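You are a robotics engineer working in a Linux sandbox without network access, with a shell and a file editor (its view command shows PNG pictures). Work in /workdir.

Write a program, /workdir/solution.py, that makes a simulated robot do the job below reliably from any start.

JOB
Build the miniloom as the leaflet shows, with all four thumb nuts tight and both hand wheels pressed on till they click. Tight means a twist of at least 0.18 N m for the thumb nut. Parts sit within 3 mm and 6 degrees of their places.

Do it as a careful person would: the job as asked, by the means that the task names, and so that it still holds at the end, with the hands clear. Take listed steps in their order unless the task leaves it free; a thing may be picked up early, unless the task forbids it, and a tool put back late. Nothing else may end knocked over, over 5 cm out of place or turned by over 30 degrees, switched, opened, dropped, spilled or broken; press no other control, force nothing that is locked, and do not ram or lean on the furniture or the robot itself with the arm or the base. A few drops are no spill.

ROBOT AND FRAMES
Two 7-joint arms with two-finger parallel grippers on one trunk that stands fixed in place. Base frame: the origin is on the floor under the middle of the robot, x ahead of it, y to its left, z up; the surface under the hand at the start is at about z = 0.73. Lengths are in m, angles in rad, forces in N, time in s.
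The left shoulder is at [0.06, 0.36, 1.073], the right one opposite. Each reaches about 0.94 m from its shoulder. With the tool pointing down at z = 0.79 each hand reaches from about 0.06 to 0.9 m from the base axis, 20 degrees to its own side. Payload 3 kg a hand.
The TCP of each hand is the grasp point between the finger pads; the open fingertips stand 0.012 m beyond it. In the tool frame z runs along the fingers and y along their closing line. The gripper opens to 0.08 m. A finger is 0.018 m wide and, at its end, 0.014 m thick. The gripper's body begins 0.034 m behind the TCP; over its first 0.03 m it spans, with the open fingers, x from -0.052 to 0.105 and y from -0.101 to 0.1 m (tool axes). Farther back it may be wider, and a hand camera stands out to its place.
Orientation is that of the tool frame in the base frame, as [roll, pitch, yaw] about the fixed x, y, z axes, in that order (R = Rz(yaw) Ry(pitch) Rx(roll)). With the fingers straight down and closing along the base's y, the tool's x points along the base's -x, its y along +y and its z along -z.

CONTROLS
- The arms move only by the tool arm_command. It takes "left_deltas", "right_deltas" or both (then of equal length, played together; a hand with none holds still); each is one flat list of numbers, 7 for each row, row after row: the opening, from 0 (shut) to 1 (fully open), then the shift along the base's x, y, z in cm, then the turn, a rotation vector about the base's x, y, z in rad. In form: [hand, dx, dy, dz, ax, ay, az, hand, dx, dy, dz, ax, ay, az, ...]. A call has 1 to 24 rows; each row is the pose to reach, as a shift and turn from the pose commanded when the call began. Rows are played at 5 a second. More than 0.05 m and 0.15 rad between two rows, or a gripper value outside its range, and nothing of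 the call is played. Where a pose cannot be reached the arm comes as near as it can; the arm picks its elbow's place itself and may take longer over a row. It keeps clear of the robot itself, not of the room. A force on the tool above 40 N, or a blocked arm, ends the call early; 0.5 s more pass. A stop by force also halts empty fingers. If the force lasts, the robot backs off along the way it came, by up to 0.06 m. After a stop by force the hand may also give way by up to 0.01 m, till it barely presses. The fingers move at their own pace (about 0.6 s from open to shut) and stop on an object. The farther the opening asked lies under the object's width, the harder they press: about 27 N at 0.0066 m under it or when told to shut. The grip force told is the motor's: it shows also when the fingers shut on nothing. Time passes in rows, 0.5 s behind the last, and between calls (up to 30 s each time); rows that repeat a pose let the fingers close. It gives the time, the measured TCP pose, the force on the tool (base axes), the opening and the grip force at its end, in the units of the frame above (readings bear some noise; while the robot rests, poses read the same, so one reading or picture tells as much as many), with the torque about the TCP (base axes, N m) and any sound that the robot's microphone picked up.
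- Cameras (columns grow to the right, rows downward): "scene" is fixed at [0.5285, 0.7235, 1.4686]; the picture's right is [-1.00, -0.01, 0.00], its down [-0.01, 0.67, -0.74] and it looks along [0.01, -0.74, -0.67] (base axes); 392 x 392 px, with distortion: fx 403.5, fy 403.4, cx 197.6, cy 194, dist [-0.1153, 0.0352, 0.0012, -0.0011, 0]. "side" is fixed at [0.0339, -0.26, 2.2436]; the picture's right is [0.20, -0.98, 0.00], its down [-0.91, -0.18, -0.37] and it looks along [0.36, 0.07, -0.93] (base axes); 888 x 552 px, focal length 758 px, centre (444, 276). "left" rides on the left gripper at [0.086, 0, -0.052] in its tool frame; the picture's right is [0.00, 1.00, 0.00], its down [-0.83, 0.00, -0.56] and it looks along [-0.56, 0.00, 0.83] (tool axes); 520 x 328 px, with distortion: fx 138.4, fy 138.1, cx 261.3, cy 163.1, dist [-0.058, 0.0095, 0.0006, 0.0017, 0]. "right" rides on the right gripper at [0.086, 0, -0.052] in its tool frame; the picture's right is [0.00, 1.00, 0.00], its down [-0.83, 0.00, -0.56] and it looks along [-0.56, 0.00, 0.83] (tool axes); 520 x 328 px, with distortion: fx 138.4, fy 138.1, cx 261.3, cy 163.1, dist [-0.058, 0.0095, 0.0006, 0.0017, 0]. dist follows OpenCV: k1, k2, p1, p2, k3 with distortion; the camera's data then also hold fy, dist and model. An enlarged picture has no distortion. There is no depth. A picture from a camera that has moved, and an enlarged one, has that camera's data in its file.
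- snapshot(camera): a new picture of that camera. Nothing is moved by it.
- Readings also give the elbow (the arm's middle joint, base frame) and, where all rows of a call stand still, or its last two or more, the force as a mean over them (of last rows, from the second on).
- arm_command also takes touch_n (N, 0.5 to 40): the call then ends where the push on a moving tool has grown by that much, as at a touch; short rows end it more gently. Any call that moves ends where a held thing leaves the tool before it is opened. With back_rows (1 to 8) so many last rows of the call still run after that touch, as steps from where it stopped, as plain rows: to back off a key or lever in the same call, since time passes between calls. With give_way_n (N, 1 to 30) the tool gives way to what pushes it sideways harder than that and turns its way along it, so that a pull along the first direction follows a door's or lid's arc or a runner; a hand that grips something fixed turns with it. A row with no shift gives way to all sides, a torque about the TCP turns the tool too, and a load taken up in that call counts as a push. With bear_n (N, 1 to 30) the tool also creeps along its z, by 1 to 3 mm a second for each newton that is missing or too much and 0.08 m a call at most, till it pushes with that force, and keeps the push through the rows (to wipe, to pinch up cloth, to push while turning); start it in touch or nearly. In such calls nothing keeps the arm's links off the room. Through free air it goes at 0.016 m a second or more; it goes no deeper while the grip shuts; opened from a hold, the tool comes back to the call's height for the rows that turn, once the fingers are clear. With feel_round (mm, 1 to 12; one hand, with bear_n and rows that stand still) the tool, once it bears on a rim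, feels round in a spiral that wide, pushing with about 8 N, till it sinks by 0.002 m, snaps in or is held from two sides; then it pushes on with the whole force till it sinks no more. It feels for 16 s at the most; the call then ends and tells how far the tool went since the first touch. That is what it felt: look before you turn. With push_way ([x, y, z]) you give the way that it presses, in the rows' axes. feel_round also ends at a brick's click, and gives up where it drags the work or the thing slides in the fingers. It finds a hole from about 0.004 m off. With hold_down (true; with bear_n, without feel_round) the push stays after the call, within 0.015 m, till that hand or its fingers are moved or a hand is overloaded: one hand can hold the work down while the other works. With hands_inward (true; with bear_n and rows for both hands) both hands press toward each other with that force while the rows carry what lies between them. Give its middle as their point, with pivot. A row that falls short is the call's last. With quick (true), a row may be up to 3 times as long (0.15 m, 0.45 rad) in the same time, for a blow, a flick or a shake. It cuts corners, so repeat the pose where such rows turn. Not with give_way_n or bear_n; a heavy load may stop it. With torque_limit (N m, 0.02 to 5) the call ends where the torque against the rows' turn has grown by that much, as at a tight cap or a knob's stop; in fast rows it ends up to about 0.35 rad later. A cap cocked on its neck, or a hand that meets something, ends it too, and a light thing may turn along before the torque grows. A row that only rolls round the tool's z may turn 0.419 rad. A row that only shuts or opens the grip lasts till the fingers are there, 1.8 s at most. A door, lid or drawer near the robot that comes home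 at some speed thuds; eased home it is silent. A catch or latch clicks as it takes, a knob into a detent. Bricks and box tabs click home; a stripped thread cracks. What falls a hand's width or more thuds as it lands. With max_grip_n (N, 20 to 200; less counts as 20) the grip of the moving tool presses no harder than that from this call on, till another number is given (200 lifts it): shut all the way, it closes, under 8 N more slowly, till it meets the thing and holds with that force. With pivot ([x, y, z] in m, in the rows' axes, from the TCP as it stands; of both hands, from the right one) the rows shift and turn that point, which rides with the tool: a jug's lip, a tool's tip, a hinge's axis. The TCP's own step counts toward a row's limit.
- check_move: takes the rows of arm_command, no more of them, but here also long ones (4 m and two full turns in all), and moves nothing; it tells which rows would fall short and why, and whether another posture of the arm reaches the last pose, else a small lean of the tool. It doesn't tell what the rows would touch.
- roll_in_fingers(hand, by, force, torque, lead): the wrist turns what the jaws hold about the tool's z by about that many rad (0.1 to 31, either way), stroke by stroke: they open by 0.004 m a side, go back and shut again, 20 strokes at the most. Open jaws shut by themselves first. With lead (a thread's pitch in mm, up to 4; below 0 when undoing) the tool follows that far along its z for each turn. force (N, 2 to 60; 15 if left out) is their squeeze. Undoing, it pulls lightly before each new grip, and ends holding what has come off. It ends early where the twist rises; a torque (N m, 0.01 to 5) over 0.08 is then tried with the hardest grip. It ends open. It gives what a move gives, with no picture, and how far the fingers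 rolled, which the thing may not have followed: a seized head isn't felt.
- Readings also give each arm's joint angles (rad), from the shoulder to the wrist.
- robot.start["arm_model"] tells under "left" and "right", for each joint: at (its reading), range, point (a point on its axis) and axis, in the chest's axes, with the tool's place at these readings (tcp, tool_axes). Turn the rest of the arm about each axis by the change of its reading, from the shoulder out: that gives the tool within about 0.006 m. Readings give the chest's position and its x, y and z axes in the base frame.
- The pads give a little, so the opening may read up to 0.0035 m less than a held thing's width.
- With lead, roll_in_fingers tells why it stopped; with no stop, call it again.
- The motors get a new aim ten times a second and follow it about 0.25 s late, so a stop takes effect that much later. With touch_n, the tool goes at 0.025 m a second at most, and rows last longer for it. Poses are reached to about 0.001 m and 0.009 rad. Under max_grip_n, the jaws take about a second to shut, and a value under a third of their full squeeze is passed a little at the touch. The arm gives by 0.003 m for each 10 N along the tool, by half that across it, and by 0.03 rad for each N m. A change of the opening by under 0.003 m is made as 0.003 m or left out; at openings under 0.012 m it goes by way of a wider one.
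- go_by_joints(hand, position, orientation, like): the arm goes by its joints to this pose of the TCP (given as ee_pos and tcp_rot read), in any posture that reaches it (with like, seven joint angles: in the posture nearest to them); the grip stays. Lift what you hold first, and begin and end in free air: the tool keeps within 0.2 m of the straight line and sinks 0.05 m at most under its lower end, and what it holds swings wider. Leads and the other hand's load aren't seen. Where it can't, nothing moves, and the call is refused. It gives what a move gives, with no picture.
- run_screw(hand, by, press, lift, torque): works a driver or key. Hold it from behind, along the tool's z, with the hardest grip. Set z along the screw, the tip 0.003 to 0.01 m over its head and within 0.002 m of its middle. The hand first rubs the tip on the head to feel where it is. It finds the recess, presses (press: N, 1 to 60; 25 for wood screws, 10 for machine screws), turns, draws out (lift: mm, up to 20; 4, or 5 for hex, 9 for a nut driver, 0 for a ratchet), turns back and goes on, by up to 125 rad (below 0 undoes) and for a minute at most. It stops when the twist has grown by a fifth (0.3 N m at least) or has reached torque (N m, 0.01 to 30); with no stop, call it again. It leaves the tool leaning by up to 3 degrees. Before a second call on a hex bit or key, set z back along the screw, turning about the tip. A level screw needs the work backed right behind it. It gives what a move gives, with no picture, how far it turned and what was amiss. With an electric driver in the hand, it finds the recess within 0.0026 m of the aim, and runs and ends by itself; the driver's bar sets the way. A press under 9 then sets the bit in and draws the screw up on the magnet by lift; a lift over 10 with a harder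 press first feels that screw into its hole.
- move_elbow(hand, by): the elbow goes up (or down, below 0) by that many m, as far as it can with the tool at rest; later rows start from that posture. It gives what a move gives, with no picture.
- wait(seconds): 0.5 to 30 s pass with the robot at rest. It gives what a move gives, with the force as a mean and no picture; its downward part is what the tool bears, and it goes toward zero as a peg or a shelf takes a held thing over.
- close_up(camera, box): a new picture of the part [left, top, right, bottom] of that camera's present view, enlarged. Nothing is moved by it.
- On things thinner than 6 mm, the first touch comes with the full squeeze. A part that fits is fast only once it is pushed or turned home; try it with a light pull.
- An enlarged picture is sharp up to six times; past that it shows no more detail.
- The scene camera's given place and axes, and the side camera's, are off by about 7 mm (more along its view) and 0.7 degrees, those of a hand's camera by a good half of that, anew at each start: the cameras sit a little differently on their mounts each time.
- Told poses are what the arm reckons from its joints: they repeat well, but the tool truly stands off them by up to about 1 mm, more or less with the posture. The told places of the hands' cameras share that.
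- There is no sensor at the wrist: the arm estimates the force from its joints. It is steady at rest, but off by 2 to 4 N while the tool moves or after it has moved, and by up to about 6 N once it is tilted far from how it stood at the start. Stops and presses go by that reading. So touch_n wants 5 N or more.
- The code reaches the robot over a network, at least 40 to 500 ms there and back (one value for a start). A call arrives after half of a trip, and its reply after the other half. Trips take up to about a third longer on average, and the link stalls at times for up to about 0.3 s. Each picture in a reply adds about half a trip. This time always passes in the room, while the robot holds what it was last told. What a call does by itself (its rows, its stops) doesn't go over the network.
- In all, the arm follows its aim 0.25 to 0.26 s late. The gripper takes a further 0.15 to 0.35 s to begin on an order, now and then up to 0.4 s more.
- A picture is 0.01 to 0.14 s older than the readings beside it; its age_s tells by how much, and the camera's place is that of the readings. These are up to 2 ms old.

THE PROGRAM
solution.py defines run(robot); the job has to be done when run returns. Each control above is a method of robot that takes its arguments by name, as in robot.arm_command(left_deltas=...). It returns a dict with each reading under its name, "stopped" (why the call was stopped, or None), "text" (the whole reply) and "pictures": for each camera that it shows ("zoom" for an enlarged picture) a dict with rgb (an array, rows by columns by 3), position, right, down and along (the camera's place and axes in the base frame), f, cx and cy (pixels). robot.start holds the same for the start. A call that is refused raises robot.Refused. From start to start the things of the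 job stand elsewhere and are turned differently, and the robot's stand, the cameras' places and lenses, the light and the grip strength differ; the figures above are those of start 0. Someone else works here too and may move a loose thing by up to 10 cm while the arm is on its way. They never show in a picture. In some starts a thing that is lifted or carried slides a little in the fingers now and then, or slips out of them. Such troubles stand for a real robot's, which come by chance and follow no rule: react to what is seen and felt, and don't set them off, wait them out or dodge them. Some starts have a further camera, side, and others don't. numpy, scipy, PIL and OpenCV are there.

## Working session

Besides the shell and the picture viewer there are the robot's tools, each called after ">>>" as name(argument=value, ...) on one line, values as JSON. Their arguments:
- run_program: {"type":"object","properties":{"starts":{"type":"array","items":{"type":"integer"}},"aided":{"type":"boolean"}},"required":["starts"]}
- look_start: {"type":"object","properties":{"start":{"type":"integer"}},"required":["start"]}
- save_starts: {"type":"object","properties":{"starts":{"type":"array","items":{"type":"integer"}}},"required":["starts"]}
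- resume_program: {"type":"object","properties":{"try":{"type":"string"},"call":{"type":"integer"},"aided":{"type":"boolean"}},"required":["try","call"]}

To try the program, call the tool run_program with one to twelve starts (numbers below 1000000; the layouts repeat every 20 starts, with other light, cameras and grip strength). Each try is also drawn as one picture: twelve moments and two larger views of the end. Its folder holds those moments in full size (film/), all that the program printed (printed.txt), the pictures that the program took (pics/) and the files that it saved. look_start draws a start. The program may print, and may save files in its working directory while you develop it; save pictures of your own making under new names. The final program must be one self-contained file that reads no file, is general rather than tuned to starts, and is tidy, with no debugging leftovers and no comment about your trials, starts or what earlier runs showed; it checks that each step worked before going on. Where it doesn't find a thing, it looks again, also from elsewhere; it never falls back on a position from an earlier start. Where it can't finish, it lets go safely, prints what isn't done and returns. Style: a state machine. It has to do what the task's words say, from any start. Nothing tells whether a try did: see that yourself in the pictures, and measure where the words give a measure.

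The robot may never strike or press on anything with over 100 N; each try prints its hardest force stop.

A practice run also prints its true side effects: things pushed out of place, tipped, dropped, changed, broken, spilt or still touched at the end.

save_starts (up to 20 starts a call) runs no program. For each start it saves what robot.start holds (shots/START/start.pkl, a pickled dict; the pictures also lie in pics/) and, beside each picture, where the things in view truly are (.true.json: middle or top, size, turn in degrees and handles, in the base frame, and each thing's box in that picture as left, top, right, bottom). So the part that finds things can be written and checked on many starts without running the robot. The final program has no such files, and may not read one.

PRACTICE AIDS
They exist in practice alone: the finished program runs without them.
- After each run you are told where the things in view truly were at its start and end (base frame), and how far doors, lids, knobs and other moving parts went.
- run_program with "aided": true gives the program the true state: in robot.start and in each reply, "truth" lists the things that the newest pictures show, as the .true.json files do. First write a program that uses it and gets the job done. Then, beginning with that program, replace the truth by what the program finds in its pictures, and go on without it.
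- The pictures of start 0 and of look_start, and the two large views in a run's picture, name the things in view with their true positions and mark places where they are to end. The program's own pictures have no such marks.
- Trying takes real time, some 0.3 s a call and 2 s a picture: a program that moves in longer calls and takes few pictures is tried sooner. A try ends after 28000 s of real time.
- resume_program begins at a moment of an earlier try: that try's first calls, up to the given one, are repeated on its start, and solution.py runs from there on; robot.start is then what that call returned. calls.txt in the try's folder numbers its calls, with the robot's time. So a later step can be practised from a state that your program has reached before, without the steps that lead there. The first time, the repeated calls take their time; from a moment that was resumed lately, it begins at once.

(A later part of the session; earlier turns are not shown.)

```bash
cd /workdir && cat src/h_build.py
```

```text
# ---------------------------------------------------------------- the job, as a state machine

AHEAD = (120, 0, 400, 176)
BROAD = (10, 0, 510, 315)
WIDE = (50, 0, 470, 270)
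ALONG = (130, 0, 390, 260)
TOUCH, FIRM_PUSH = 8, 31
TIGHT, THREAD_PITCH, STROKE = 0.21, 1.0, 2.4
MOST_MISHAPS, MOST_PLANS = 25, 120


class Mishap(Exception):
    """A step did not work; the machine recovers and plans anew."""


class Builder:
    """Each state is a method that returns the next state, or None at the end."""

    def __init__(self, robot):
        self.robot = robot
        self.arms = {hand: Arm(robot, hand) for hand in SIDES}
        self.arm = self.bench = self.planner = self.job = None
        self.held, self.braced = None, False
        self.leads, self.guesses, self.views, self.entries, self.doubts = [], [], [], [], []
        self.mishaps = self.plans = self.searches = self.sweeps = self.setbacks = self.attempts = 0
        self.height = self.proofs = 0

    def run(self):
        state = self.find_plate
        while state:
            state = self.step(state)

    def step(self, state):
        try:
            return state()
        except (Mishap, self.robot.Refused) as mishap:
            print(f'{state.__name__}: {mishap}')
            self.mishaps += 1
            return self.recover if self.mishaps < MOST_MISHAPS else self.finish

    # -- helpers

    def route(self, arm, start, goal, held=None):
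        part = None if held is None else self.job.part
        load = [] if held is None else [carry(held, part.shape.skin)]
        return Relief(self.bench.bodies(part)).route(arm.hand, start, goal, load)

    def travel(self, arm, goal, held=None):
        corners = self.route(arm, arm.pose, goal, held) if self.bench else [goal, goal]
        if corners is None:
            raise Mishap('no way leads there')
        self.follow(arm, corners, 0.045 if held is None else 0.03)

    def follow(self, arm, corners, stride):
        self.go(arm, *corners[:-1], stride=stride)
        arm.straighten()
        if length(corners[-1][:3, 3] - arm.pose[:3, 3]) > 3 * MM:
            self.go(arm, corners[-1], stride=stride)

    @staticmethod
    def go(arm, *corners, **options):
        stopped = arm.move(*corners, **options)
        if stopped:
            raise Mishap(stopped)

    def park(self, arm):
        if length(arm.pose[:3, 3] - PARKED[arm.hand][:3, 3]) > 0.03:
            self.travel(arm, PARKED[arm.hand])

    def take_arm(self, hand):
        self.park(self.arms['left' if hand == 'right' else 'right'])
        self.arm = self.arms[hand]
        return self.arm

    def view_from(self, hand, eye, rotation=DOWN):
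        """A view from that place, or from as near to it as the arm reaches."""
        arm, tool = self.take_arm(hand), pose(eye, rotation) @ at(-86, 0, 52)
        ease = SHOULDERS[hand] + 0.45 * X - tool[:3, 3]
        choices = [shifted(tool, share * ease) for share in np.linspace(0, 1, 30)]
        self.travel(arm, next((choice for choice in choices if reach_margin(hand, choice) > 0.015
                               and self.route(arm, arm.pose, choice)), choices[-1]))
        return arm.look(AHEAD)

    def look_round(self, centre):
        """Views of a place on the table from four sides."""
        hand, views = 'left' if centre[1] > 0 else 'right', []
        for yaw in (0.9, 0.1, -0.8, -1.9):
            swing = turn(Z * yaw * SIDES[hand])
            views.append(self.view_from(hand, np.r_[centre[:2], TABLE_Z] + swing @ (-0.07, 0, 0.33), swing @ DOWN))
        return views

    def look_all_over(self, shift):
        views = []
        for row, y in enumerate((0.42, 0.2, -0.03, -0.27, -0.5)):
            for x, skew in ((-0.13, -0.04), (0.07, 0.04))[::BOTH[row % 2]]:
                eye = self.bench.origin[:3, 3] + (x, y + skew, 0.34) + shift
                views.append(self.view_from('left' if y > 0 else 'right', eye))
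        return views

    def scene(self, views, *without):
        return Scene(views, self.bench.table, self.bench.bodies(*without))

    def lose(self, part, *frames):
        """Strikes a part off the bench, to be looked for round its last known pose and at the other poses."""
        for parts in (self.bench.loose, self.bench.fitted):
            if part in parts:
                parts.remove(part)
        self.leads.append(part.centre)
        self.guesses += [(part.kind, frame) for frame in frames or [part.frame]]

    def goal(self, short=0.0):
        """The tool pose that holds the part so many mm short of its place."""
        target = self.job.target
        frame = target.frame if target.seat is None else self.bench.plate.frame @ target.seat
        return shifted(frame, way_out(self.job.kind, frame) * short * MM) @ inverse(self.held)

    def outward(self):
        return unit(self.goal(1)[:3, 3] - self.goal()[:3, 3])

    def shortfall(self):
        """How many mm the held part is still short of its place."""
        return (self.arm.pose[:3, 3] - self.goal()[:3, 3]) @ self.outward() / MM

    def measure_part(self, closely):
        """Finds the held part in a new picture, which it returns."""
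        arm, part = self.arm, self.job.part
        self.check_grip()
        part.frame = arm.pose @ self.held
        if closely and part.kind not in LONG_GRIPS:
            view = arm.look(arm.window(np.vstack([part.corners + 0.02 * way for way in (X, -X, Y, -Y, -2 * Z)])))
        else:
            view = arm.look(ALONG if closely else WIDE)
        self.held = fit_held(part, self.held, arm.pose, [view], self.bench.fitted).frame
        view.blockers.append((part.shape, arm.pose @ self.held))
        return view

    def measure(self, spread):
        """Finds the held part in a new picture, and the loom in all those taken since it was last touched."""
        self.views.append(self.measure_part(bool(self.views)))
        if not self.measure_loom(self.views, spread):
            raise Mishap('the loom is not where it was')

    def measure_loom(self, views, spread):
        loom = fit_loom(self.bench, views, spread)
        self.bench.move_plate(loom.frame)
        return loom.quality > 0.4

    def feel_in(self, enough):
        """While the part rests on a rim and still gets on, feels round for the opening."""
        before = np.inf
        while enough < self.shortfall() < before - 2 and self.holding():
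            before = self.shortfall()
            self.arm.play([self.arm.pose] * 3, bear_n=TOUCH, feel_round=3, push_way=(-self.outward()).tolist())

    def holding(self):
        return self.arm.holds(self.job.grasp.width)

    def check_grip(self):
        if not self.holding():
            raise Mishap(f'the {self.job.kind} is not in the fingers')

    # -- getting to know the table

    def find_plate(self):
        arm = self.take_arm('right')
        for place in ((0.52, -0.06, 1.14), (0.45, -0.2, 1.2), (0.45, 0.1, 1.2)):
            self.travel(arm, pose(place + 0.01 * self.mishaps * Y, DOWN))
            plate = find_base(arm.look(BROAD), [])
            if plate is not None:
                self.bench = Bench(plate)
                return self.calibrate
        raise Mishap('the base plate is not to be seen')

    def calibrate(self):
        """Looks at the plate with each wrist turned four ways, to learn how its camera sits."""
        plate, plates = self.bench.plate.frame, []
        for hand in ('right', 'left'):
            views = []
            for yaw, tilt in ((-1.4, 0), (0, 0.25), (0, -0.3), (0.9, 0)):
                swing = turn(Z * yaw * SIDES[hand]) @ turn(Y * tilt)
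                views.append(self.view_from(hand, plate[:3, 3] + swing @ (-0.06, 0, 0.25), swing @ DOWN))
            starts = [shifted(plate, 0.012 * way) for way in (0 * X, X, -X, Y, -Y)]
            agreement, mount, plate = max((fit_mount(views, start) for start in starts), key=lambda found: found[0])
            if agreement < 0.6:
                raise Mishap('the plate does not look the same from all sides')
            self.arm.mount = mount
            plates.append(plate)
        self.bench = Bench(nudged(plates[0], step_between(*plates) / 2))
        self.planner = Planner(self.bench)
        return self.survey

    def survey(self):
        """Looks over the whole table, from new places each time."""
        bench = self.bench
        views = self.look_all_over(((0, 0, 0), (0.04, -0.1, -0.03), (-0.03, 0.09, -0.03))[self.sweeps % 3])
        self.sweeps += 1
        if all(body.kind != 'leaflet' or body.centre[1] > bench.high[1] for body in bench.fixed):
            bench.fixed.append(find_leaflet(views, bench.origin))
        for upright in (False, True) if bench.loose or bench.fitted else (True,):
            self.leads += find_parts(bench, views, -np.inf, np.inf, bench.rests, upright)
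        return self.plan

    def search(self):
        """Looks round a place for missing parts, however they lie."""
        centre = self.leads[0]
        self.leads = [lead for lead in self.leads if length((lead - centre)[:2]) > 0.05]
        views = self.look_round(centre)
        if length((centre - self.bench.plate.centre)[:2]) < 0.2:
            self.measure_loom(views, 6)
        self.searches += 1
        for upright in (False, True):
            leads = find_parts(self.bench, views, centre[:2] - 0.28, centre[:2] + 0.28, self.guesses + self.bench.rests, upright)
            self.leads += [lead for lead in leads if length((lead - centre)[:2]) > 0.05 and self.searches < 6]
        return self.plan

    # -- mishaps

    def recover(self):
        arm, job = self.arm, self.job
        if self.held is not None:
            if self.holding():
                return self.withdraw
            job.part.frame, self.held = arm.pose @ self.held, None
            self.lose(job.part, job.source.frame, shifted(job.target.frame, (job.kind == 'nut') * 6.5 * MM * Z))
            arm.grip(min(arm.width + 0.012, job.source.opening(job.grasp)))
        self.unbrace()
        for other in self.arms.values():
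            if length(other.pose[:3, 3] - MEETING) < 0.12:
                other.move(other.pose @ at(0, 0, -130), stride=0.02)
        if arm.pose[2, 3] < TABLE_Z + 0.2:
            arm.move(shifted(arm.pose, 0.06 * way_in(arm.pose)), stride=0.015)
        return self.plan if self.planner else self.find_plate

    def withdraw(self):
        """Backs a held part away to try again; the second time, it is put down to be taken anew."""
        job, arm, bench = self.job, self.arm, self.bench
        self.setbacks += 1
        if self.setbacks > 4:
            return self.finish
        clear = ENTRIES[job.kind][0] + 10
        if length(arm.pose[:3, 3] - self.goal()[:3, 3]) < clear * MM:
            self.go(arm, shifted(arm.pose, self.outward() * (clear - self.shortfall()) * MM), stride=0.005)
        self.unbrace()
        self.take_arm(job.hand)
        if self.views and not self.measure_loom(self.views, 6):
            self.go(arm, shifted(arm.pose, 0.12 * Z))
            view = self.measure_part(False)
            plate = find_base(view, bench.fixed)
            if plate is not None:
                bench.move_plate(plate)
                self.measure_loom([view], 8)
        if self.setbacks > 1:
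            self.planner.bar(job.hand, job.target.frame @ job.grasp.tool)
            refuge = self.planner.refuge(job)
            if refuge:
                job.target, job.sequel = refuge, None
        return self.carry

    # -- one transfer

    def plan(self):
        bench, kind = self.bench, self.bench.next_kind()
        self.plans += 1
        if kind is None or self.plans > MOST_PLANS:
            return self.finish
        if any(map(bench.unfound, SEATS)):
            if self.leads:
                return self.search
            if self.sweeps < (3 if bench.unfound(kind) else 2):
                return self.survey
        else:
            self.leads, self.guesses, self.sweeps, self.searches = [], [], 0, 0
        self.views, self.setbacks = [], 0
        self.job = self.planner.next_transfer(kind) if any(part.kind == kind for part in bench.loose) else None
        if self.job is None and self.planner.barred and self.mishaps < MOST_MISHAPS:
            self.planner.barred, self.mishaps = [], self.mishaps + 5
            return self.plan
        return self.approach if self.job else self.finish

    def approach(self):
        job = self.job
        arm = self.take_arm(job.hand)
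        pick, place = (site.frame @ job.grasp.tool for site in (job.source, job.target))
        above = shifted(pick, 0.07 * way_in(pick))
        there = self.route(arm, arm.pose, above)
        if not there or not arm.can_follow(there + [pick]):
            self.planner.bar(job.hand, pick)
            return self.plan
        onward = self.route(arm, pick, place, inverse(job.grasp.tool))
        if not onward or not arm.can_follow(there + onward):
            self.planner.bar(job.hand, place)
            return self.plan
        job.part.frame, arm.opening = job.source.frame, min(job.source.opening(job.grasp), FULL_OPENING)
        self.follow(arm, there, 0.045)
        return self.inspect

    def inspect(self):
        """Finds the part anew from right over it, and sees whether its neighbours are still in their places."""
        job, arm, part = self.job, self.arm, self.job.part
        views = [arm.look(WIDE)] + ([] if job.kind in LONG_GRIPS else [arm.look(arm.window(part.corners))])
        bare = self.scene(views[:1], *self.bench.loose)
        gone = [other for other in self.bench.loose if other is not part and bare.support(other.kind, other.frame) < -0.5]
        scene = self.scene(views, part)
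        sighting = scene.locate(part.kind, part.frame, 5)
        if sighting.fit.count > 15 and sighting.sure < 0.45:
            gone.append(part)
        for other in gone:
            self.lose(other)
        found = sighting.frame if sighting.fit.count > 15 else part.frame
        spins = part.kind == 'nut' or part.kind == 'wheel' and not part.upright
        part.frame = pose(found[:3, 3], part.frame[:3, :3]) if spins else found
        job.source = self.planner.source(part)
        return self.plan if gone or job.source.gaps(job.grasp).min() < -1 * MM else self.grasp

    def grasp(self):
        job, arm = self.job, self.arm
        tool = job.part.frame @ job.grasp.tool
        up = way_in(tool)
        arm.move(shifted(tool, 0.06 * up), shifted(tool, 0.025 * up), stride=0.005, touch_n=TOUCH) \
            or arm.move(shifted(tool, 0.021 * up), tool, stride=0.005, touch_n=TOUCH)
        if arm.pose[2, 3] - tool[2, 3] > 3 * MM:
            self.planner.bar(job.hand, tool)
            raise Mishap(f'the hand touched something over the {job.kind}')
        centred = (job.kind == 'nut', True, False)
        self.held = shifted(inverse(job.grasp.tool), np.where(centred, 0, carry(inverse(arm.pose), tool[:3, 3])))
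        arm.grip(0)
        self.check_grip()
        return self.slide if job.kind == 'heddle' and job.target.seat is None else self.lift

    def slide(self):
        arm = self.arm
        shift = self.job.target.frame[:3, 3] - self.job.source.frame[:3, 3]
        along = self.job.part.frame[:3, 0]
        end = shifted(arm.pose, along * (along @ shift))
        self.go(arm, shifted(arm.pose, 3 * MM * Z), shifted(end, 3 * MM * Z), end, stride=0.008)
        return self.release

    def lift(self):
        job, arm = self.job, self.arm
        self.go(arm, shifted(arm.pose, 0.02 * way_out(job.kind, job.part.frame)), stride=0.005)
        self.check_grip()
        return self.carry

    def carry(self):
        job = self.job
        if job.sequel:
            self.travel(self.arm, self.goal(), self.held)
            return self.hand_over
        if job.target.seat is None:
            self.travel(self.arm, self.goal(40), self.held)
            return self.set_down
        self.entries, self.attempts, self.arm.sounds = list(ENTRIES[job.kind]), 0, ''
        return self.sight

    def hand_over(self):
        """The other hand takes the part in the air; only then does this one let go."""
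        giver, taker, sequel = self.arm, self.arms[self.job.sequel.hand], self.job.sequel
        self.measure_part(True)
        self.go(giver, self.goal(), stride=0.01)
        tool = giver.pose @ self.held @ sequel.grasp.tool
        ready = tool @ at(0, 0, -130)
        taker.opening = opening = (sequel.grasp.width + 12) * MM
        self.go(taker, shifted(ready, SIDES[taker.hand] * 0.1 * Y), ready, tool @ at(0, 0, -50))
        stopped = taker.move(tool, stride=0.005, touch_n=TOUCH)
        if not stopped:
            taker.grip(0)
        if stopped or not taker.holds(sequel.grasp.width):
            taker.grip(opening)
            self.go(taker, ready)
            raise Mishap(f'the other hand could not take the {sequel.kind}')
        giver.grip((self.job.grasp.width + 12) * MM)
        self.job, self.arm, self.held = sequel, taker, inverse(sequel.grasp.tool)
        back = giver.pose @ at(0, 0, -130)
        self.go(giver, back, shifted(back, SIDES[giver.hand] * 0.1 * Y), stride=0.02)
        self.park(giver)
        self.measure_part(True)
        return self.carry

    def sight(self):
        """Hovers beside the seat, so that the part does not hide it."""
        hover = self.goal(self.entries[0] + 22)
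        side = hover[:3, 1] * np.sign(hover[:3, 1] @ (self.bench.plate.centre - hover[:3, 3]))
        self.travel(self.arm, shifted(hover, side * 0.04 * (self.job.kind == 'frame')), self.held)
        self.views = []
        self.measure(6)
        return self.brace if self.job.kind == 'wheel' and not self.braced else self.align

    def brace(self):
        """The left hand takes hold of the left side of the loom, opposite the wheel's seat."""
        left = self.arms['left']
        hold = levelled(self.bench.plate.frame) @ at(np.sign(self.job.target.seat[0, 3]) * 36, 90, 63) @ pose(rotation=DOWN)
        left.opening = 0.034
        self.travel(left, shifted(hold, 0.035 * Z))
        self.braced = True
        self.go(left, hold, stride=0.005, touch_n=TOUCH)
        left.grip(0)
        if not left.holds(16):
            raise Mishap('the left hand has no hold on the loom')
        self.views = []
        return self.align

    def unbrace(self):
        left = self.arms['left']
        if self.braced:
            left.grip(0.034)
            left.move(shifted(left.pose, 0.07 * Z))
            self.braced = False

    def set_down(self):
        self.measure_part(True)
        self.arm.move(self.goal(25), self.goal(-1), stride=0.005, touch_n=TOUCH)
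        if self.job.kind in dict(RESTING):
            self.feel_in(4)
        self.check_grip()
        if self.shortfall() > 5:
            raise Mishap(f'something is in the way of the {self.job.kind}')
        return self.release

    def align(self):
        """Hovers just short of the seat until a picture asks for no more than a small correction."""
        hover = self.entries[0] + 5
        for _ in range(3):
            self.go(self.arm, self.goal(hover + 10), self.goal(hover), stride=0.005)
            self.measure(2.5)
            if length(step_between(self.arm.pose, self.goal(hover)) * (1, 1, 1, 0.1, 0.1, 0.1)) < 4 * MM:
                break
        return self.insert

    def insert(self):
        arm, kind, entry = self.arm, self.job.kind, self.entries[0]
        depth = self.entries[1] + 5 if self.entries[1:] else -2
        enough = max(depth, 0) + {'nut': 9.5, 'wheel': 4}.get(kind, 3)
        arm.move(self.goal(entry + 2.5), stride=0.003, touch_n=TOUCH)
        arm.move(self.goal(entry + 2), self.goal(depth), stride=0.003, touch_n=TOUCH)
        self.feel_in(enough)
        self.check_grip()
        aside = length((arm.pose - self.goal(self.shortfall()))[:3, 3]) / MM
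        if -4 < self.shortfall() < enough and aside < 3.5 + self.attempts:
            self.entries.pop(0)
            self.attempts, self.proofs, self.height = 0, 0, self.shortfall()
            return self.align if self.entries else {'nut': self.screw, 'wheel': self.press}.get(kind, self.release)
        self.attempts += 1
        if self.attempts > 2:
            raise Mishap(f'the {self.job.kind} does not go in')
        self.go(arm, shifted(arm.pose, self.outward() * (entry + 10 - self.shortfall()) * MM), stride=0.005)
        self.views = []
        self.measure(5)
        return self.align

    def screw(self):
        """One stroke of the wrist. A nut is tight once it has twice withstood the twist and then held against the hand."""
        arm = self.arm
        arm.grip(0)
        withstood = (self.height < 2 or self.attempts > 8) and arm.twist(0.7, swing=0.035, torque_limit=TIGHT)
        angle = min(STROKE - arm.roll, 0.8 if withstood else np.inf)
        arm.twist(angle, 0.8 * MM, 0.06 if withstood else 0.41)
        self.height = max(self.height - THREAD_PITCH * angle / (2 * np.pi), 0.3)
        borne = arm.torque[2]
        arm.grip(0.037)
        self.proofs += bool(withstood) and borne - arm.torque[2] > 0.08
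        self.attempts += 1
        if self.proofs < 2 and self.attempts < 24:
            return self.regrip
        if self.proofs < 2:
            self.doubts.append('a thumb nut did not prove tight')
        return self.release

    def regrip(self):
        """Turns the open hand back and sees how far the nut has come."""
        arm, nut = self.arm, self.job.part
        if arm.roll > STROKE - 1.5:
            arm.twist(-STROKE - arm.roll)
        nut.frame = self.goal(self.height) @ self.held
        if self.attempts % 2:
            view = arm.look(arm.window(carry(nut.frame, 2 * nut.shape.corners)))
            found = fit([(nut.shape, ALONE)], nut.frame, [view], [], (0.3, 0.3, 4, 0.1, 0.1, 0.1), (4, 3, 2, 1, 1))
            if found.quality > 0.5:
                self.height = max(self.height + 0.7 * (found.frame[2, 3] - nut.frame[2, 3]) / MM, 0.3)
        above = self.goal(self.height) @ self.held @ self.job.grasp.tool
        arm.play([pose(above[:3, 3], turn(Z * lean_and_yaw(arm.hand, arm.pose)[1]) @ DOWN)])
        return self.screw

    def press(self):
        """Pushes the wheel along its axle till it clicks; if it does not, again with the shut fingertips."""
        arm, out = self.arm, self.outward()
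        while 'snap' not in arm.sounds and arm.force @ out < FIRM_PUSH + 2 * self.attempts and self.shortfall() > -30:
            if arm.move(shifted(arm.pose, -2 * MM * out), stride=MM):
                break
        arm.move(shifted(arm.pose, out * (arm.force @ out) * 0.45 * MM), stride=0.003)
        if 'snap' in arm.sounds:
            return self.release
        self.attempts += 1
        if self.attempts > 2:
            raise Mishap('the wheel does not click')
        if self.attempts == 1:
            arm.grip(0.055)
            self.go(arm, shifted(self.goal(25), -0.002 * Z), stride=0.008)
            arm.grip(0)
            arm.move(shifted(self.goal(-10), -0.002 * Z), stride=0.003, touch_n=TOUCH)
        return self.press

    def release(self):
        job, arm, bench, out = self.job, self.arm, self.bench, self.outward()
        job.part.frame, self.held = job.target.frame, None
        if job.target.seat is not None:
            job.part.seat = job.target.seat
            bench.loose.remove(job.part)
            bench.fitted.append(job.part)
            bench.move_plate(levelled(bench.plate.frame))
        arm.grip(job.target.opening(job.grasp))
        arm.move(shifted(arm.pose, 0.015 * out), shifted(arm.pose, 0.015 * out + 0.055 * Z), stride=0.012)
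        self.unbrace()
        return self.check

    def check(self):
        """Sees that the part is where it was put, if need be from more sides. Nuts and wheels have shown it by holding."""
        part, views = self.job.part, [self.arm.look(WIDE)]
        fitted = part.seat is not None
        for last in (False, True):
            if fitted:
                self.measure_loom(views, 6)
            if fitted and part.kind in ('nut', 'wheel'):
                break
            sighting = self.scene(views, part).locate(part.kind, part.frame, 3)
            ends = part.shape.corners * X
            if sighting.fit.quality > 0.62 and length(carry(sighting.frame, ends) - carry(part.frame, ends)).max() < 3.5 * MM:
                break
            if last or not fitted:
                print(f'check: the {part.kind} is not where it was put')
                self.lose(part)
                break
            views = self.look_round(part.centre)
        return self.plan

    def finish(self):
        """Sets down whatever is still held, takes the hands away and tells what is not done."""
        with contextlib.suppress(Mishap, self.robot.Refused):
            if self.held is not None:
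                self.arm.move(shifted(self.arm.pose, (TABLE_Z - self.arm.pose[2, 3]) * Z), stride=0.005, touch_n=TOUCH)
                self.arm.grip(self.arm.width + 0.012)
            self.unbrace()
        for arm in self.arms.values():
            with contextlib.suppress(Mishap, self.robot.Refused):
                self.park(arm)
        missing = [kind for kind in SEATS for _ in (self.bench.free_seats(kind) if self.bench else SEATS[kind])]
        undone = self.doubts + (['not fitted: ' + ', '.join(missing)] if missing else [])
        print('; '.join(undone) or 'The miniloom is built.')
        return None


def run(robot):
    Builder(robot).run()
```

>>> run_program(starts=[45,46,47,48], aided=true)

```text
start 45: the program ran to its end; ended at 225 s after 119 calls; force stops 0; side effects: none; picture: runs/025_start45/film.png
truly, at the start (base frame, m): side frame middle [0.68, 0.095, 0.79], turned -90.0 degrees; keeper strip middle [0.631, 0.149, 0.735], turned -91.0 degrees; cross rail middle [0.707, 0.193, 0.736], turned 0.0 degrees; loom beam middle [0.689, 0.266, 0.743], turned -92.0 degrees; heddle block middle [0.469, -0.102, 0.76], turned 28.0 degrees; side frame middle [0.68, -0.265, 0.79], turned -90.0 degrees; keeper strip middle [0.68, -0.32, 0.735], turned -90.0 degrees; cross rail middle [0.661, -0.359, 0.736], turned -1.0 degrees; loom beam middle [0.647, -0.424, 0.743], turned -91.0 degrees; heddle block middle [0.485, -0.335, 0.76], turned -156.0 degrees; stretcher middle [0.641, 0.348, 0.745], turned -1.0 degrees; small heddle middle [0.68, -0.488, 0.773], turned 0.0 degrees; thumb nut middle [0.502, 0.345, 0.736], turned -152.0 degrees; thumb nut middle [0.473, 0.21, 0.736], turned 110.0 degrees; hand wheel middle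 [0.5, 0.29, 0.761], turned 90.0 degrees; thumb nut middle [0.625, -0.59, 0.736], turned -114.0 degrees
truly, at the end (base frame, m): side frame middle [0.654, 0.005, 0.794], turned -90.0 degrees; keeper strip middle [0.631, 0.158, 0.735], turned -90.0 degrees; cross rail middle [0.707, 0.197, 0.736], turned -3.0 degrees; loom beam middle [0.689, 0.266, 0.743], turned -92.0 degrees; heddle block middle [0.469, -0.102, 0.76], turned 28.0 degrees; side frame middle [0.655, -0.175, 0.794], turned -90.0 degrees; keeper strip middle [0.68, -0.32, 0.735], turned -90.0 degrees; cross rail middle [0.661, -0.359, 0.736], turned -1.0 degrees; loom beam middle [0.647, -0.424, 0.743], turned -91.0 degrees; heddle block middle [0.485, -0.335, 0.76], turned -156.0 degrees; stretcher middle [0.662, 0.093, 0.753], turned -50.0 degrees; small heddle middle [0.68, -0.488, 0.773], turned 0.0 degrees; thumb nut middle [0.502, 0.345, 0.736], turned -152.0 degrees; thumb nut middle [0.473, 0.21, 0.736], turned 110.0 degrees; hand wheel middle [0.5, 0.29, 0.761], turned 90.0 degrees; thumb nut middle [0.625, -0.59, 0.736], turned -114.0 degrees
sight: let fall
not fitted: stretcher, beam, beam, keeper, keeper, rail, rail, nut, nut, nut, nut, wheel, wheel, block, block, heddle

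start 46: the program ran to its end; ended at 772 s after 415 calls; force stops 0; side effects: none; picture: runs/025_start46/film.png
truly, at the start (base frame, m): side frame middle [0.58, 0.145, 0.79], turned -90.0 degrees; keeper strip middle [0.543, 0.203, 0.735], turned -89.0 degrees; cross rail middle [0.59, 0.249, 0.736], turned 4.0 degrees; loom beam middle [0.626, 0.31, 0.743], turned -95.0 degrees; heddle block middle [0.384, 0.075, 0.76], turned 79.0 degrees; side frame middle [0.58, -0.215, 0.79], turned -90.0 degrees; keeper strip middle [0.695, -0.274, 0.735], turned 100.0 degrees; cross rail middle [0.548, -0.586, 0.736], turned 110.0 degrees; loom beam middle [0.532, -0.355, 0.743], turned -95.0 degrees; heddle block middle [0.376, -0.35, 0.76], turned 35.0 degrees; stretcher middle [0.58, 0.368, 0.747], turned 0.0 degrees; small heddle middle [0.58, -0.438, 0.773], turned 0.0 degrees; thumb nut middle [0.384, 0.396, 0.736], turned -128.0 degrees; thumb nut middle [0.411, 0.255, 0.736], turned -52.0 degrees; hand wheel middle [0.4, 0.34, 0.761], turned 90.0 degrees; thumb nut middle [0.471, -0.27, 0.736], turned -162.0 degrees
truly, at the end (base frame, m): side frame middle [0.554, 0.054, 0.794], turned -90.0 degrees; keeper strip middle [0.554, 0.053, 0.821], turned 89.0 degrees; cross rail middle [0.446, -0.036, 0.832], turned -90.0 degrees; loom beam middle [0.488, -0.028, 0.795], turned -1.0 degrees; heddle block middle [0.384, 0.075, 0.76], turned 79.0 degrees; side frame middle [0.552, -0.126, 0.794], turned -91.0 degrees; keeper strip middle [0.553, -0.125, 0.821], turned 89.0 degrees; cross rail middle [0.48, -0.169, 0.743], turned -173.0 degrees; loom beam middle [0.618, -0.042, 0.795], turned -1.0 degrees; heddle block middle [0.376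, -0.35, 0.76], turned 35.0 degrees; stretcher middle [0.553, -0.036, 0.775], turned 89.0 degrees; small heddle middle [0.58, -0.438, 0.773], turned 0.0 degrees; thumb nut middle [0.384, 0.396, 0.736], turned -128.0 degrees; thumb nut middle [0.411, 0.255, 0.736], turned -52.0 degrees; hand wheel middle [0.4, 0.34, 0.761], turned 90.0 degrees; thumb nut middle [0.471, -0.27, 0.736], turned -162.0 degrees
align: let fall
sight: let fall
sight: let fall
sight: let fall
check: the keeper is not where it was put
sight: let fall
not fitted: rail, nut, nut, nut, nut, wheel, wheel, block, block, heddle

start 47: the program ran to its end; ended at 216 s after 114 calls; force stops 0; side effects: none; picture: runs/025_start47/film.png
truly, at the start (base frame, m): side frame middle [0.43, 0.145, 0.79], turned -90.0 degrees; keeper strip middle [0.508, 0.194, 0.735], turned 92.0 degrees; cross rail middle [0.434, 0.257, 0.736], turned 4.0 degrees; loom beam middle [0.469, 0.327, 0.743], turned -78.0 degrees; heddle block middle [0.25, 0.292, 0.76], turned -166.0 degrees; side frame middle [0.43, -0.215, 0.79], turned -90.0 degrees; keeper strip middle [0.4, -0.265, 0.735], turned -87.0 degrees; cross rail middle [0.413, -0.536, 0.736], turned 164.0 degrees; loom beam middle [0.438, -0.385, 0.743], turned -91.0 degrees; heddle block middle [0.393, -0.324, 0.76], turned 170.0 degrees; stretcher middle [0.473, 0.394, 0.745], turned 2.0 degrees; small heddle middle [0.43, -0.438, 0.773], turned 0.0 degrees; thumb nut middle [0.23, 0.075, 0.736], turned 68.0 degrees; thumb nut middle [0.305, 0.104, 0.736], turned -80.0 degrees; hand wheel middle [0.25, 0.34, 0.761], turned 90.0 degrees; thumb nut middle [0.215, -0.219, 0.736], turned 29.0 degrees
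truly, at the end (base frame, m): side frame middle [0.405, 0.055, 0.794], turned -90.0 degrees; keeper strip middle [0.508, 0.194, 0.735], turned 92.0 degrees; cross rail middle [0.434, 0.257, 0.736], turned 4.0 degrees; loom beam middle [0.469, 0.329, 0.743], turned -80.0 degrees; heddle block middle [0.25, 0.292, 0.76], turned -166.0 degrees; side frame middle [0.405, -0.125, 0.794], turned -90.0 degrees; keeper strip middle [0.4, -0.265, 0.735], turned -87.0 degrees; cross rail middle [0.413, -0.536, 0.736], turned 164.0 degrees; loom beam middle [0.438, -0.385, 0.743], turned -91.0 degrees; heddle block middle [0.393, -0.324, 0.76], turned 170.0 degrees; stretcher middle [0.446, 0.293, 0.736], turned 8.0 degrees; small heddle middle [0.43, -0.438, 0.773], turned 0.0 degrees; thumb nut middle [0.23, 0.075, 0.736], turned 68.0 degrees; thumb nut middle [0.305, 0.104, 0.736], turned -80.0 degrees; hand wheel middle [0.25, 0.34, 0.761], turned 90.0 degrees; thumb nut middle [0.215, -0.219, 0.736], turned 29.0 degrees
sight: let fall
not fitted: stretcher, beam, beam, keeper, keeper, rail, rail, nut, nut, nut, nut, wheel, wheel, block, block, heddle

start 48: the program ran to its end; ended at 802 s after 411 calls; force stops 0; side effects: none; picture: runs/025_start48/film.png
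truly, at the start (base frame, m): side frame middle [0.58, 0.095, 0.79], turned -90.0 degrees; keeper strip middle [0.572, 0.148, 0.735], turned -90.0 degrees; cross rail middle [0.58, 0.202, 0.736], turned 0.0 degrees; loom beam middle [0.596, 0.257, 0.743], turned -84.0 degrees; heddle block middle [0.386, 0.02, 0.76], turned -49.0 degrees; side frame middle [0.58, -0.265, 0.79], turned -90.0 degrees; keeper strip middle [0.57, -0.312, 0.735], turned -91.0 degrees; cross rail middle [0.488, -0.366, 0.736], turned -3.0 degrees; loom beam middle [0.612, -0.436, 0.743], turned -86.0 degrees; heddle block middle [0.374, -0.192, 0.76], turned 34.0 degrees; stretcher middle [0.58, 0.318, 0.747], turned 0.0 degrees; small heddle middle [0.58, -0.488, 0.773], turned 0.0 degrees; thumb nut middle [0.369, -0.09, 0.736], turned 108.0 degrees; thumb nut middle [0.433, 0.201, 0.736], turned -39.0 degrees; hand wheel middle [0.4, 0.29, 0.761], turned 90.0 degrees; thumb nut middle [0.445, -0.428, 0.736], turned -98.0 degrees
truly, at the end (base frame, m): side frame middle [0.554, 0.003, 0.794], turned -91.0 degrees; keeper strip middle [0.552, -0.176, 0.821], turned -91.0 degrees; cross rail middle [0.663, -0.04, 0.796], turned -35.0 degrees; loom beam middle [0.488, -0.092, 0.795], turned -1.0 degrees; heddle block middle [0.386, 0.02, 0.76], turned -49.0 degrees; side frame middle [0.552, -0.177, 0.794], turned -91.0 degrees; keeper strip middle [0.554, 0.004, 0.821], turned 89.0 degrees; cross rail middle [0.444, -0.085, 0.832], turned 89.0 degrees; loom beam middle [0.618, -0.093, 0.795], turned -1.0 degrees; heddle block middle [0.374, -0.192, 0.76], turned 34.0 degrees; stretcher middle [0.553, -0.086, 0.775], turned -91.0 degrees; small heddle middle [0.58, -0.488, 0.773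], turned 0.0 degrees; thumb nut middle [0.369, -0.09, 0.736], turned 108.0 degrees; thumb nut middle [0.433, 0.201, 0.736], turned -39.0 degrees; hand wheel middle [0.4, 0.29, 0.761], turned 90.0 degrees; thumb nut middle [0.445, -0.428, 0.736], turned -98.0 degrees
align: let fall
sight: let fall
sight: let fall
sight: let fall
grasp: the hand touched something over the keeper
sight: let fall
```

```bash
cd /workdir && cat lg.sh && for s in 45 47; do echo == $s; tail -32 runs/025_start$s/log.txt | cut -c1-220; done
```

```text
#!/bin/bash
# lg.sh RUN [from] [to]: condensed log
cd /workdir/runs/$1* ; awk -v a=${2:-0} -v b=${3:-9999} '/^[0-9]/{c=$1} c>=a&&c<=b' log.txt | grep -vE '^[0-9]+ t[0-9]+ r[0-9]+ (plan|grasp|lift|carry|inspect|check|sight|align) ' | sed -E 's/-?0\.0([],])/0\1/g; s/\.0([],])/\1/g; s/, / /g; s/the force on the tool changed by as much.*/touch/' | cut -c1-${W:-170}
== 45
78 t150 r122 sight short 15.4 err [24.8, 91.4, 0.0, -3.0, 1.2, 1.3] F [-2.2, -0.9, -3.4] w 16.0
   held [0.95, 0.83] 150 [-0.7, -1.3, -0.4, -0.8, -7.4, -3.0]
   loom [0.95, 0.93] 339 [0.0, 0.4, 0.8, -0.6, -0.8, 2.1]
81 t154 r130 align short 35.3 err [1.2, -39.1, 0.0, -1.7, 5.2, 0.9] F [0.5, -0.8, -2.1] w 16.0
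   held [0.98, 0.89] 162 [0.0, 0.0, -0.1, -0.7, -0.8, 1.3]
   loom [0.93, 0.9] 347 [-0.1, 0.2, 0.8, -1.2, -1.3, 4.2]
83 t157 r135 insert short 18.4 err [0.2, 0.3, 0.0, 3.3, 1.5, -2.5] F [-2.0, 0.3, -0.2] w 16.0 q [0.4, 0.7, 0.2, 1.7, -0.2, 0.7, -2.5]
85 t161 r140 release short -0.2 err [0.2, 0.4, 0.0, -1.9, -2.5, -0.5] F [3.9, 1.1, 5.3] w 16.0
87 t166 r145 check 
   loom [0.95, 0.92] 670 [0.1, 0.2, 0.9, -2.2, -0.7, 2.8]
   locate frame [0.92, 0.97, 0.81] [-0.0, 0.0, 0.0, -0.0, 0.0, 0.2]
88 t166 r146 plan 
88 t166 r146 approach == left stretcher mid -20 pitch 0 cost 0.7 from [-15.0, 433.0, 10.0] to [0.0, 0.0, 41.0] 
94 t176 r151 inspect  q [0.1, 0.4, -0.1, 2.2, 0.1, 0.5, -0.1]
   locate stretcher [0.97, 1.0, 0.95] [1.3, -1.0, 0.1, 0.0, 0.0, 3.2]
95 t176 r153 grasp 
98 t184 r157 lift 
99 t186 r159 carry 
99 t186 r159 sight short -11.0 err [-33.9, 412.8, 0.0, -5.4, 6.0, 1543.4] F [-1.7, -1.1, -3.6] w 11.2
   DROP stretcher sight [-9.0, 139.0, 116.0]
102 t193 r166 recover  q [0.3, 0.6, 0.2, 1.8, -0.2, 0.8, -0.5]
104 t197 r168 plan 
104 t197 r168 search 
   loom [0.87, 0.83] 2715 [-0.2, -0.4, -0.5, -1.3, -1.7, 2.1]
   cand stretcher False [0.88, 0.94, 0.83] [674.0, 103.0, 761.0] [0.03, -0.95, 0.32]
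   MISSING [] 0
112 t210 r181 plan 
112 t210 r181 approach == left stretcher mid -70 pitch 0 cost 7.9 from [18.0, 187.0, 11.0] to [-227.0, 68.0, 332.0] HANDOVER
116 t218 r185 inspect  q [0.5, 0.5, -0.1, 2.2, -0.6, 0.4, 0.1]
   locate stretcher [0.79, 0.91, 0.72] [-1.5, 0.6, 0.6, 111.1, -141.8, 5.2]
117 t218 r186 plan 
117 t218 r186 finish 
== 47
   locate frame [0.72, 0.86, 0.31] [0.5, 0.2, 0.2, -0.0, 0.0, 0.9]
76 t144 r121 grasp 
79 t152 r127 lift 
80 t154 r130 carry 
80 t154 r130 sight short 16.6 err [25.1, 90.4, 0.0, 2.8, 9.2, -1.6] F [0.4, 0.3, -3.4] w 16.0
   held [0.95, 0.93] 160 [0.2, 0.1, 0.1, 0.0, 0.6, 0.4]
   loom [0.91, 0.88] 370 [0.4, -0.2, 0.9, -1.1, 0.3, 0.2]
83 t157 r134 align short 34.2 err [-0.8, -40.2, 0.0, 2.7, 1.1, -2.6] F [2.0, -0.2, -0.7] w 16.0
   held [0.98, 0.96] 136 [-0.1, 0.0, 0.2, 0.1, -2.3, -0.0]
   loom [0.88, 0.87] 360 [0.4, -0.1, 0.9, -1.3, -0.6, 0.9]
85 t161 r139 insert short 18.1 err [0.4, 0.2, 0.0, 3.0, 4.3, -3.2] F [0.3, -0.1, -0.8] w 16.0 q [0.6, 0.2, 0.1, 2.6, -0.1, 0.4, -2.3]
87 t164 r145 release short 0.2 err [0.4, 0.2, 0.0, 3.0, 0.3, 2.8] F [0.9, 1.5, 4.0] w 16.0
89 t169 r148 check 
   loom [0.93, 0.91] 665 [0.1, -0.4, 0.5, -2.4, -0.1, 0.5]
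   locate frame [0.87, 0.91, 0.77] [0.1, 0.0, 0.1, -0.0, 0.0, 1.9]
90 t169 r149 plan 
90 t169 r149 approach == left stretcher mid -20 pitch 0 cost 0.6 from [68.0, 429.0, 10.0] to [0.0, -0.0, 41.0] 
94 t174 r152 inspect  q [0.1, 0.2, -0.2, 2.6, 0.1, 0.3, -3.3]
   locate stretcher [0.96, 1.0, 0.91] [-1.5, -0.3, 0.1, 0.0, 0.0, -0.1]
95 t174 r153 grasp 
98 t181 r158 lift 
99 t183 r160 carry 
99 t183 r160 sight short -10.9 err [86.3, 410.0, 0.0, -2.4, -3.1, -1545.3] F [1.0, -0.6, -1.0] w 11.2
   DROP stretcher sight [62.0, 312.0, 118.0]
   heard: heard: thud
102 t189 r165 recover  q [0.3, 0.0, -0.1, 2.7, 0.0, 0.4, -2.5]
104 t193 r167 plan 
104 t193 r167 search 
   cand stretcher False [0.91, 0.93, 0.97] [445.0, 306.0, 744.0] [0.01, -0.93, 0.38]
   MISSING [] 0
113 t209 r181 plan 
113 t209 r182 finish 
```

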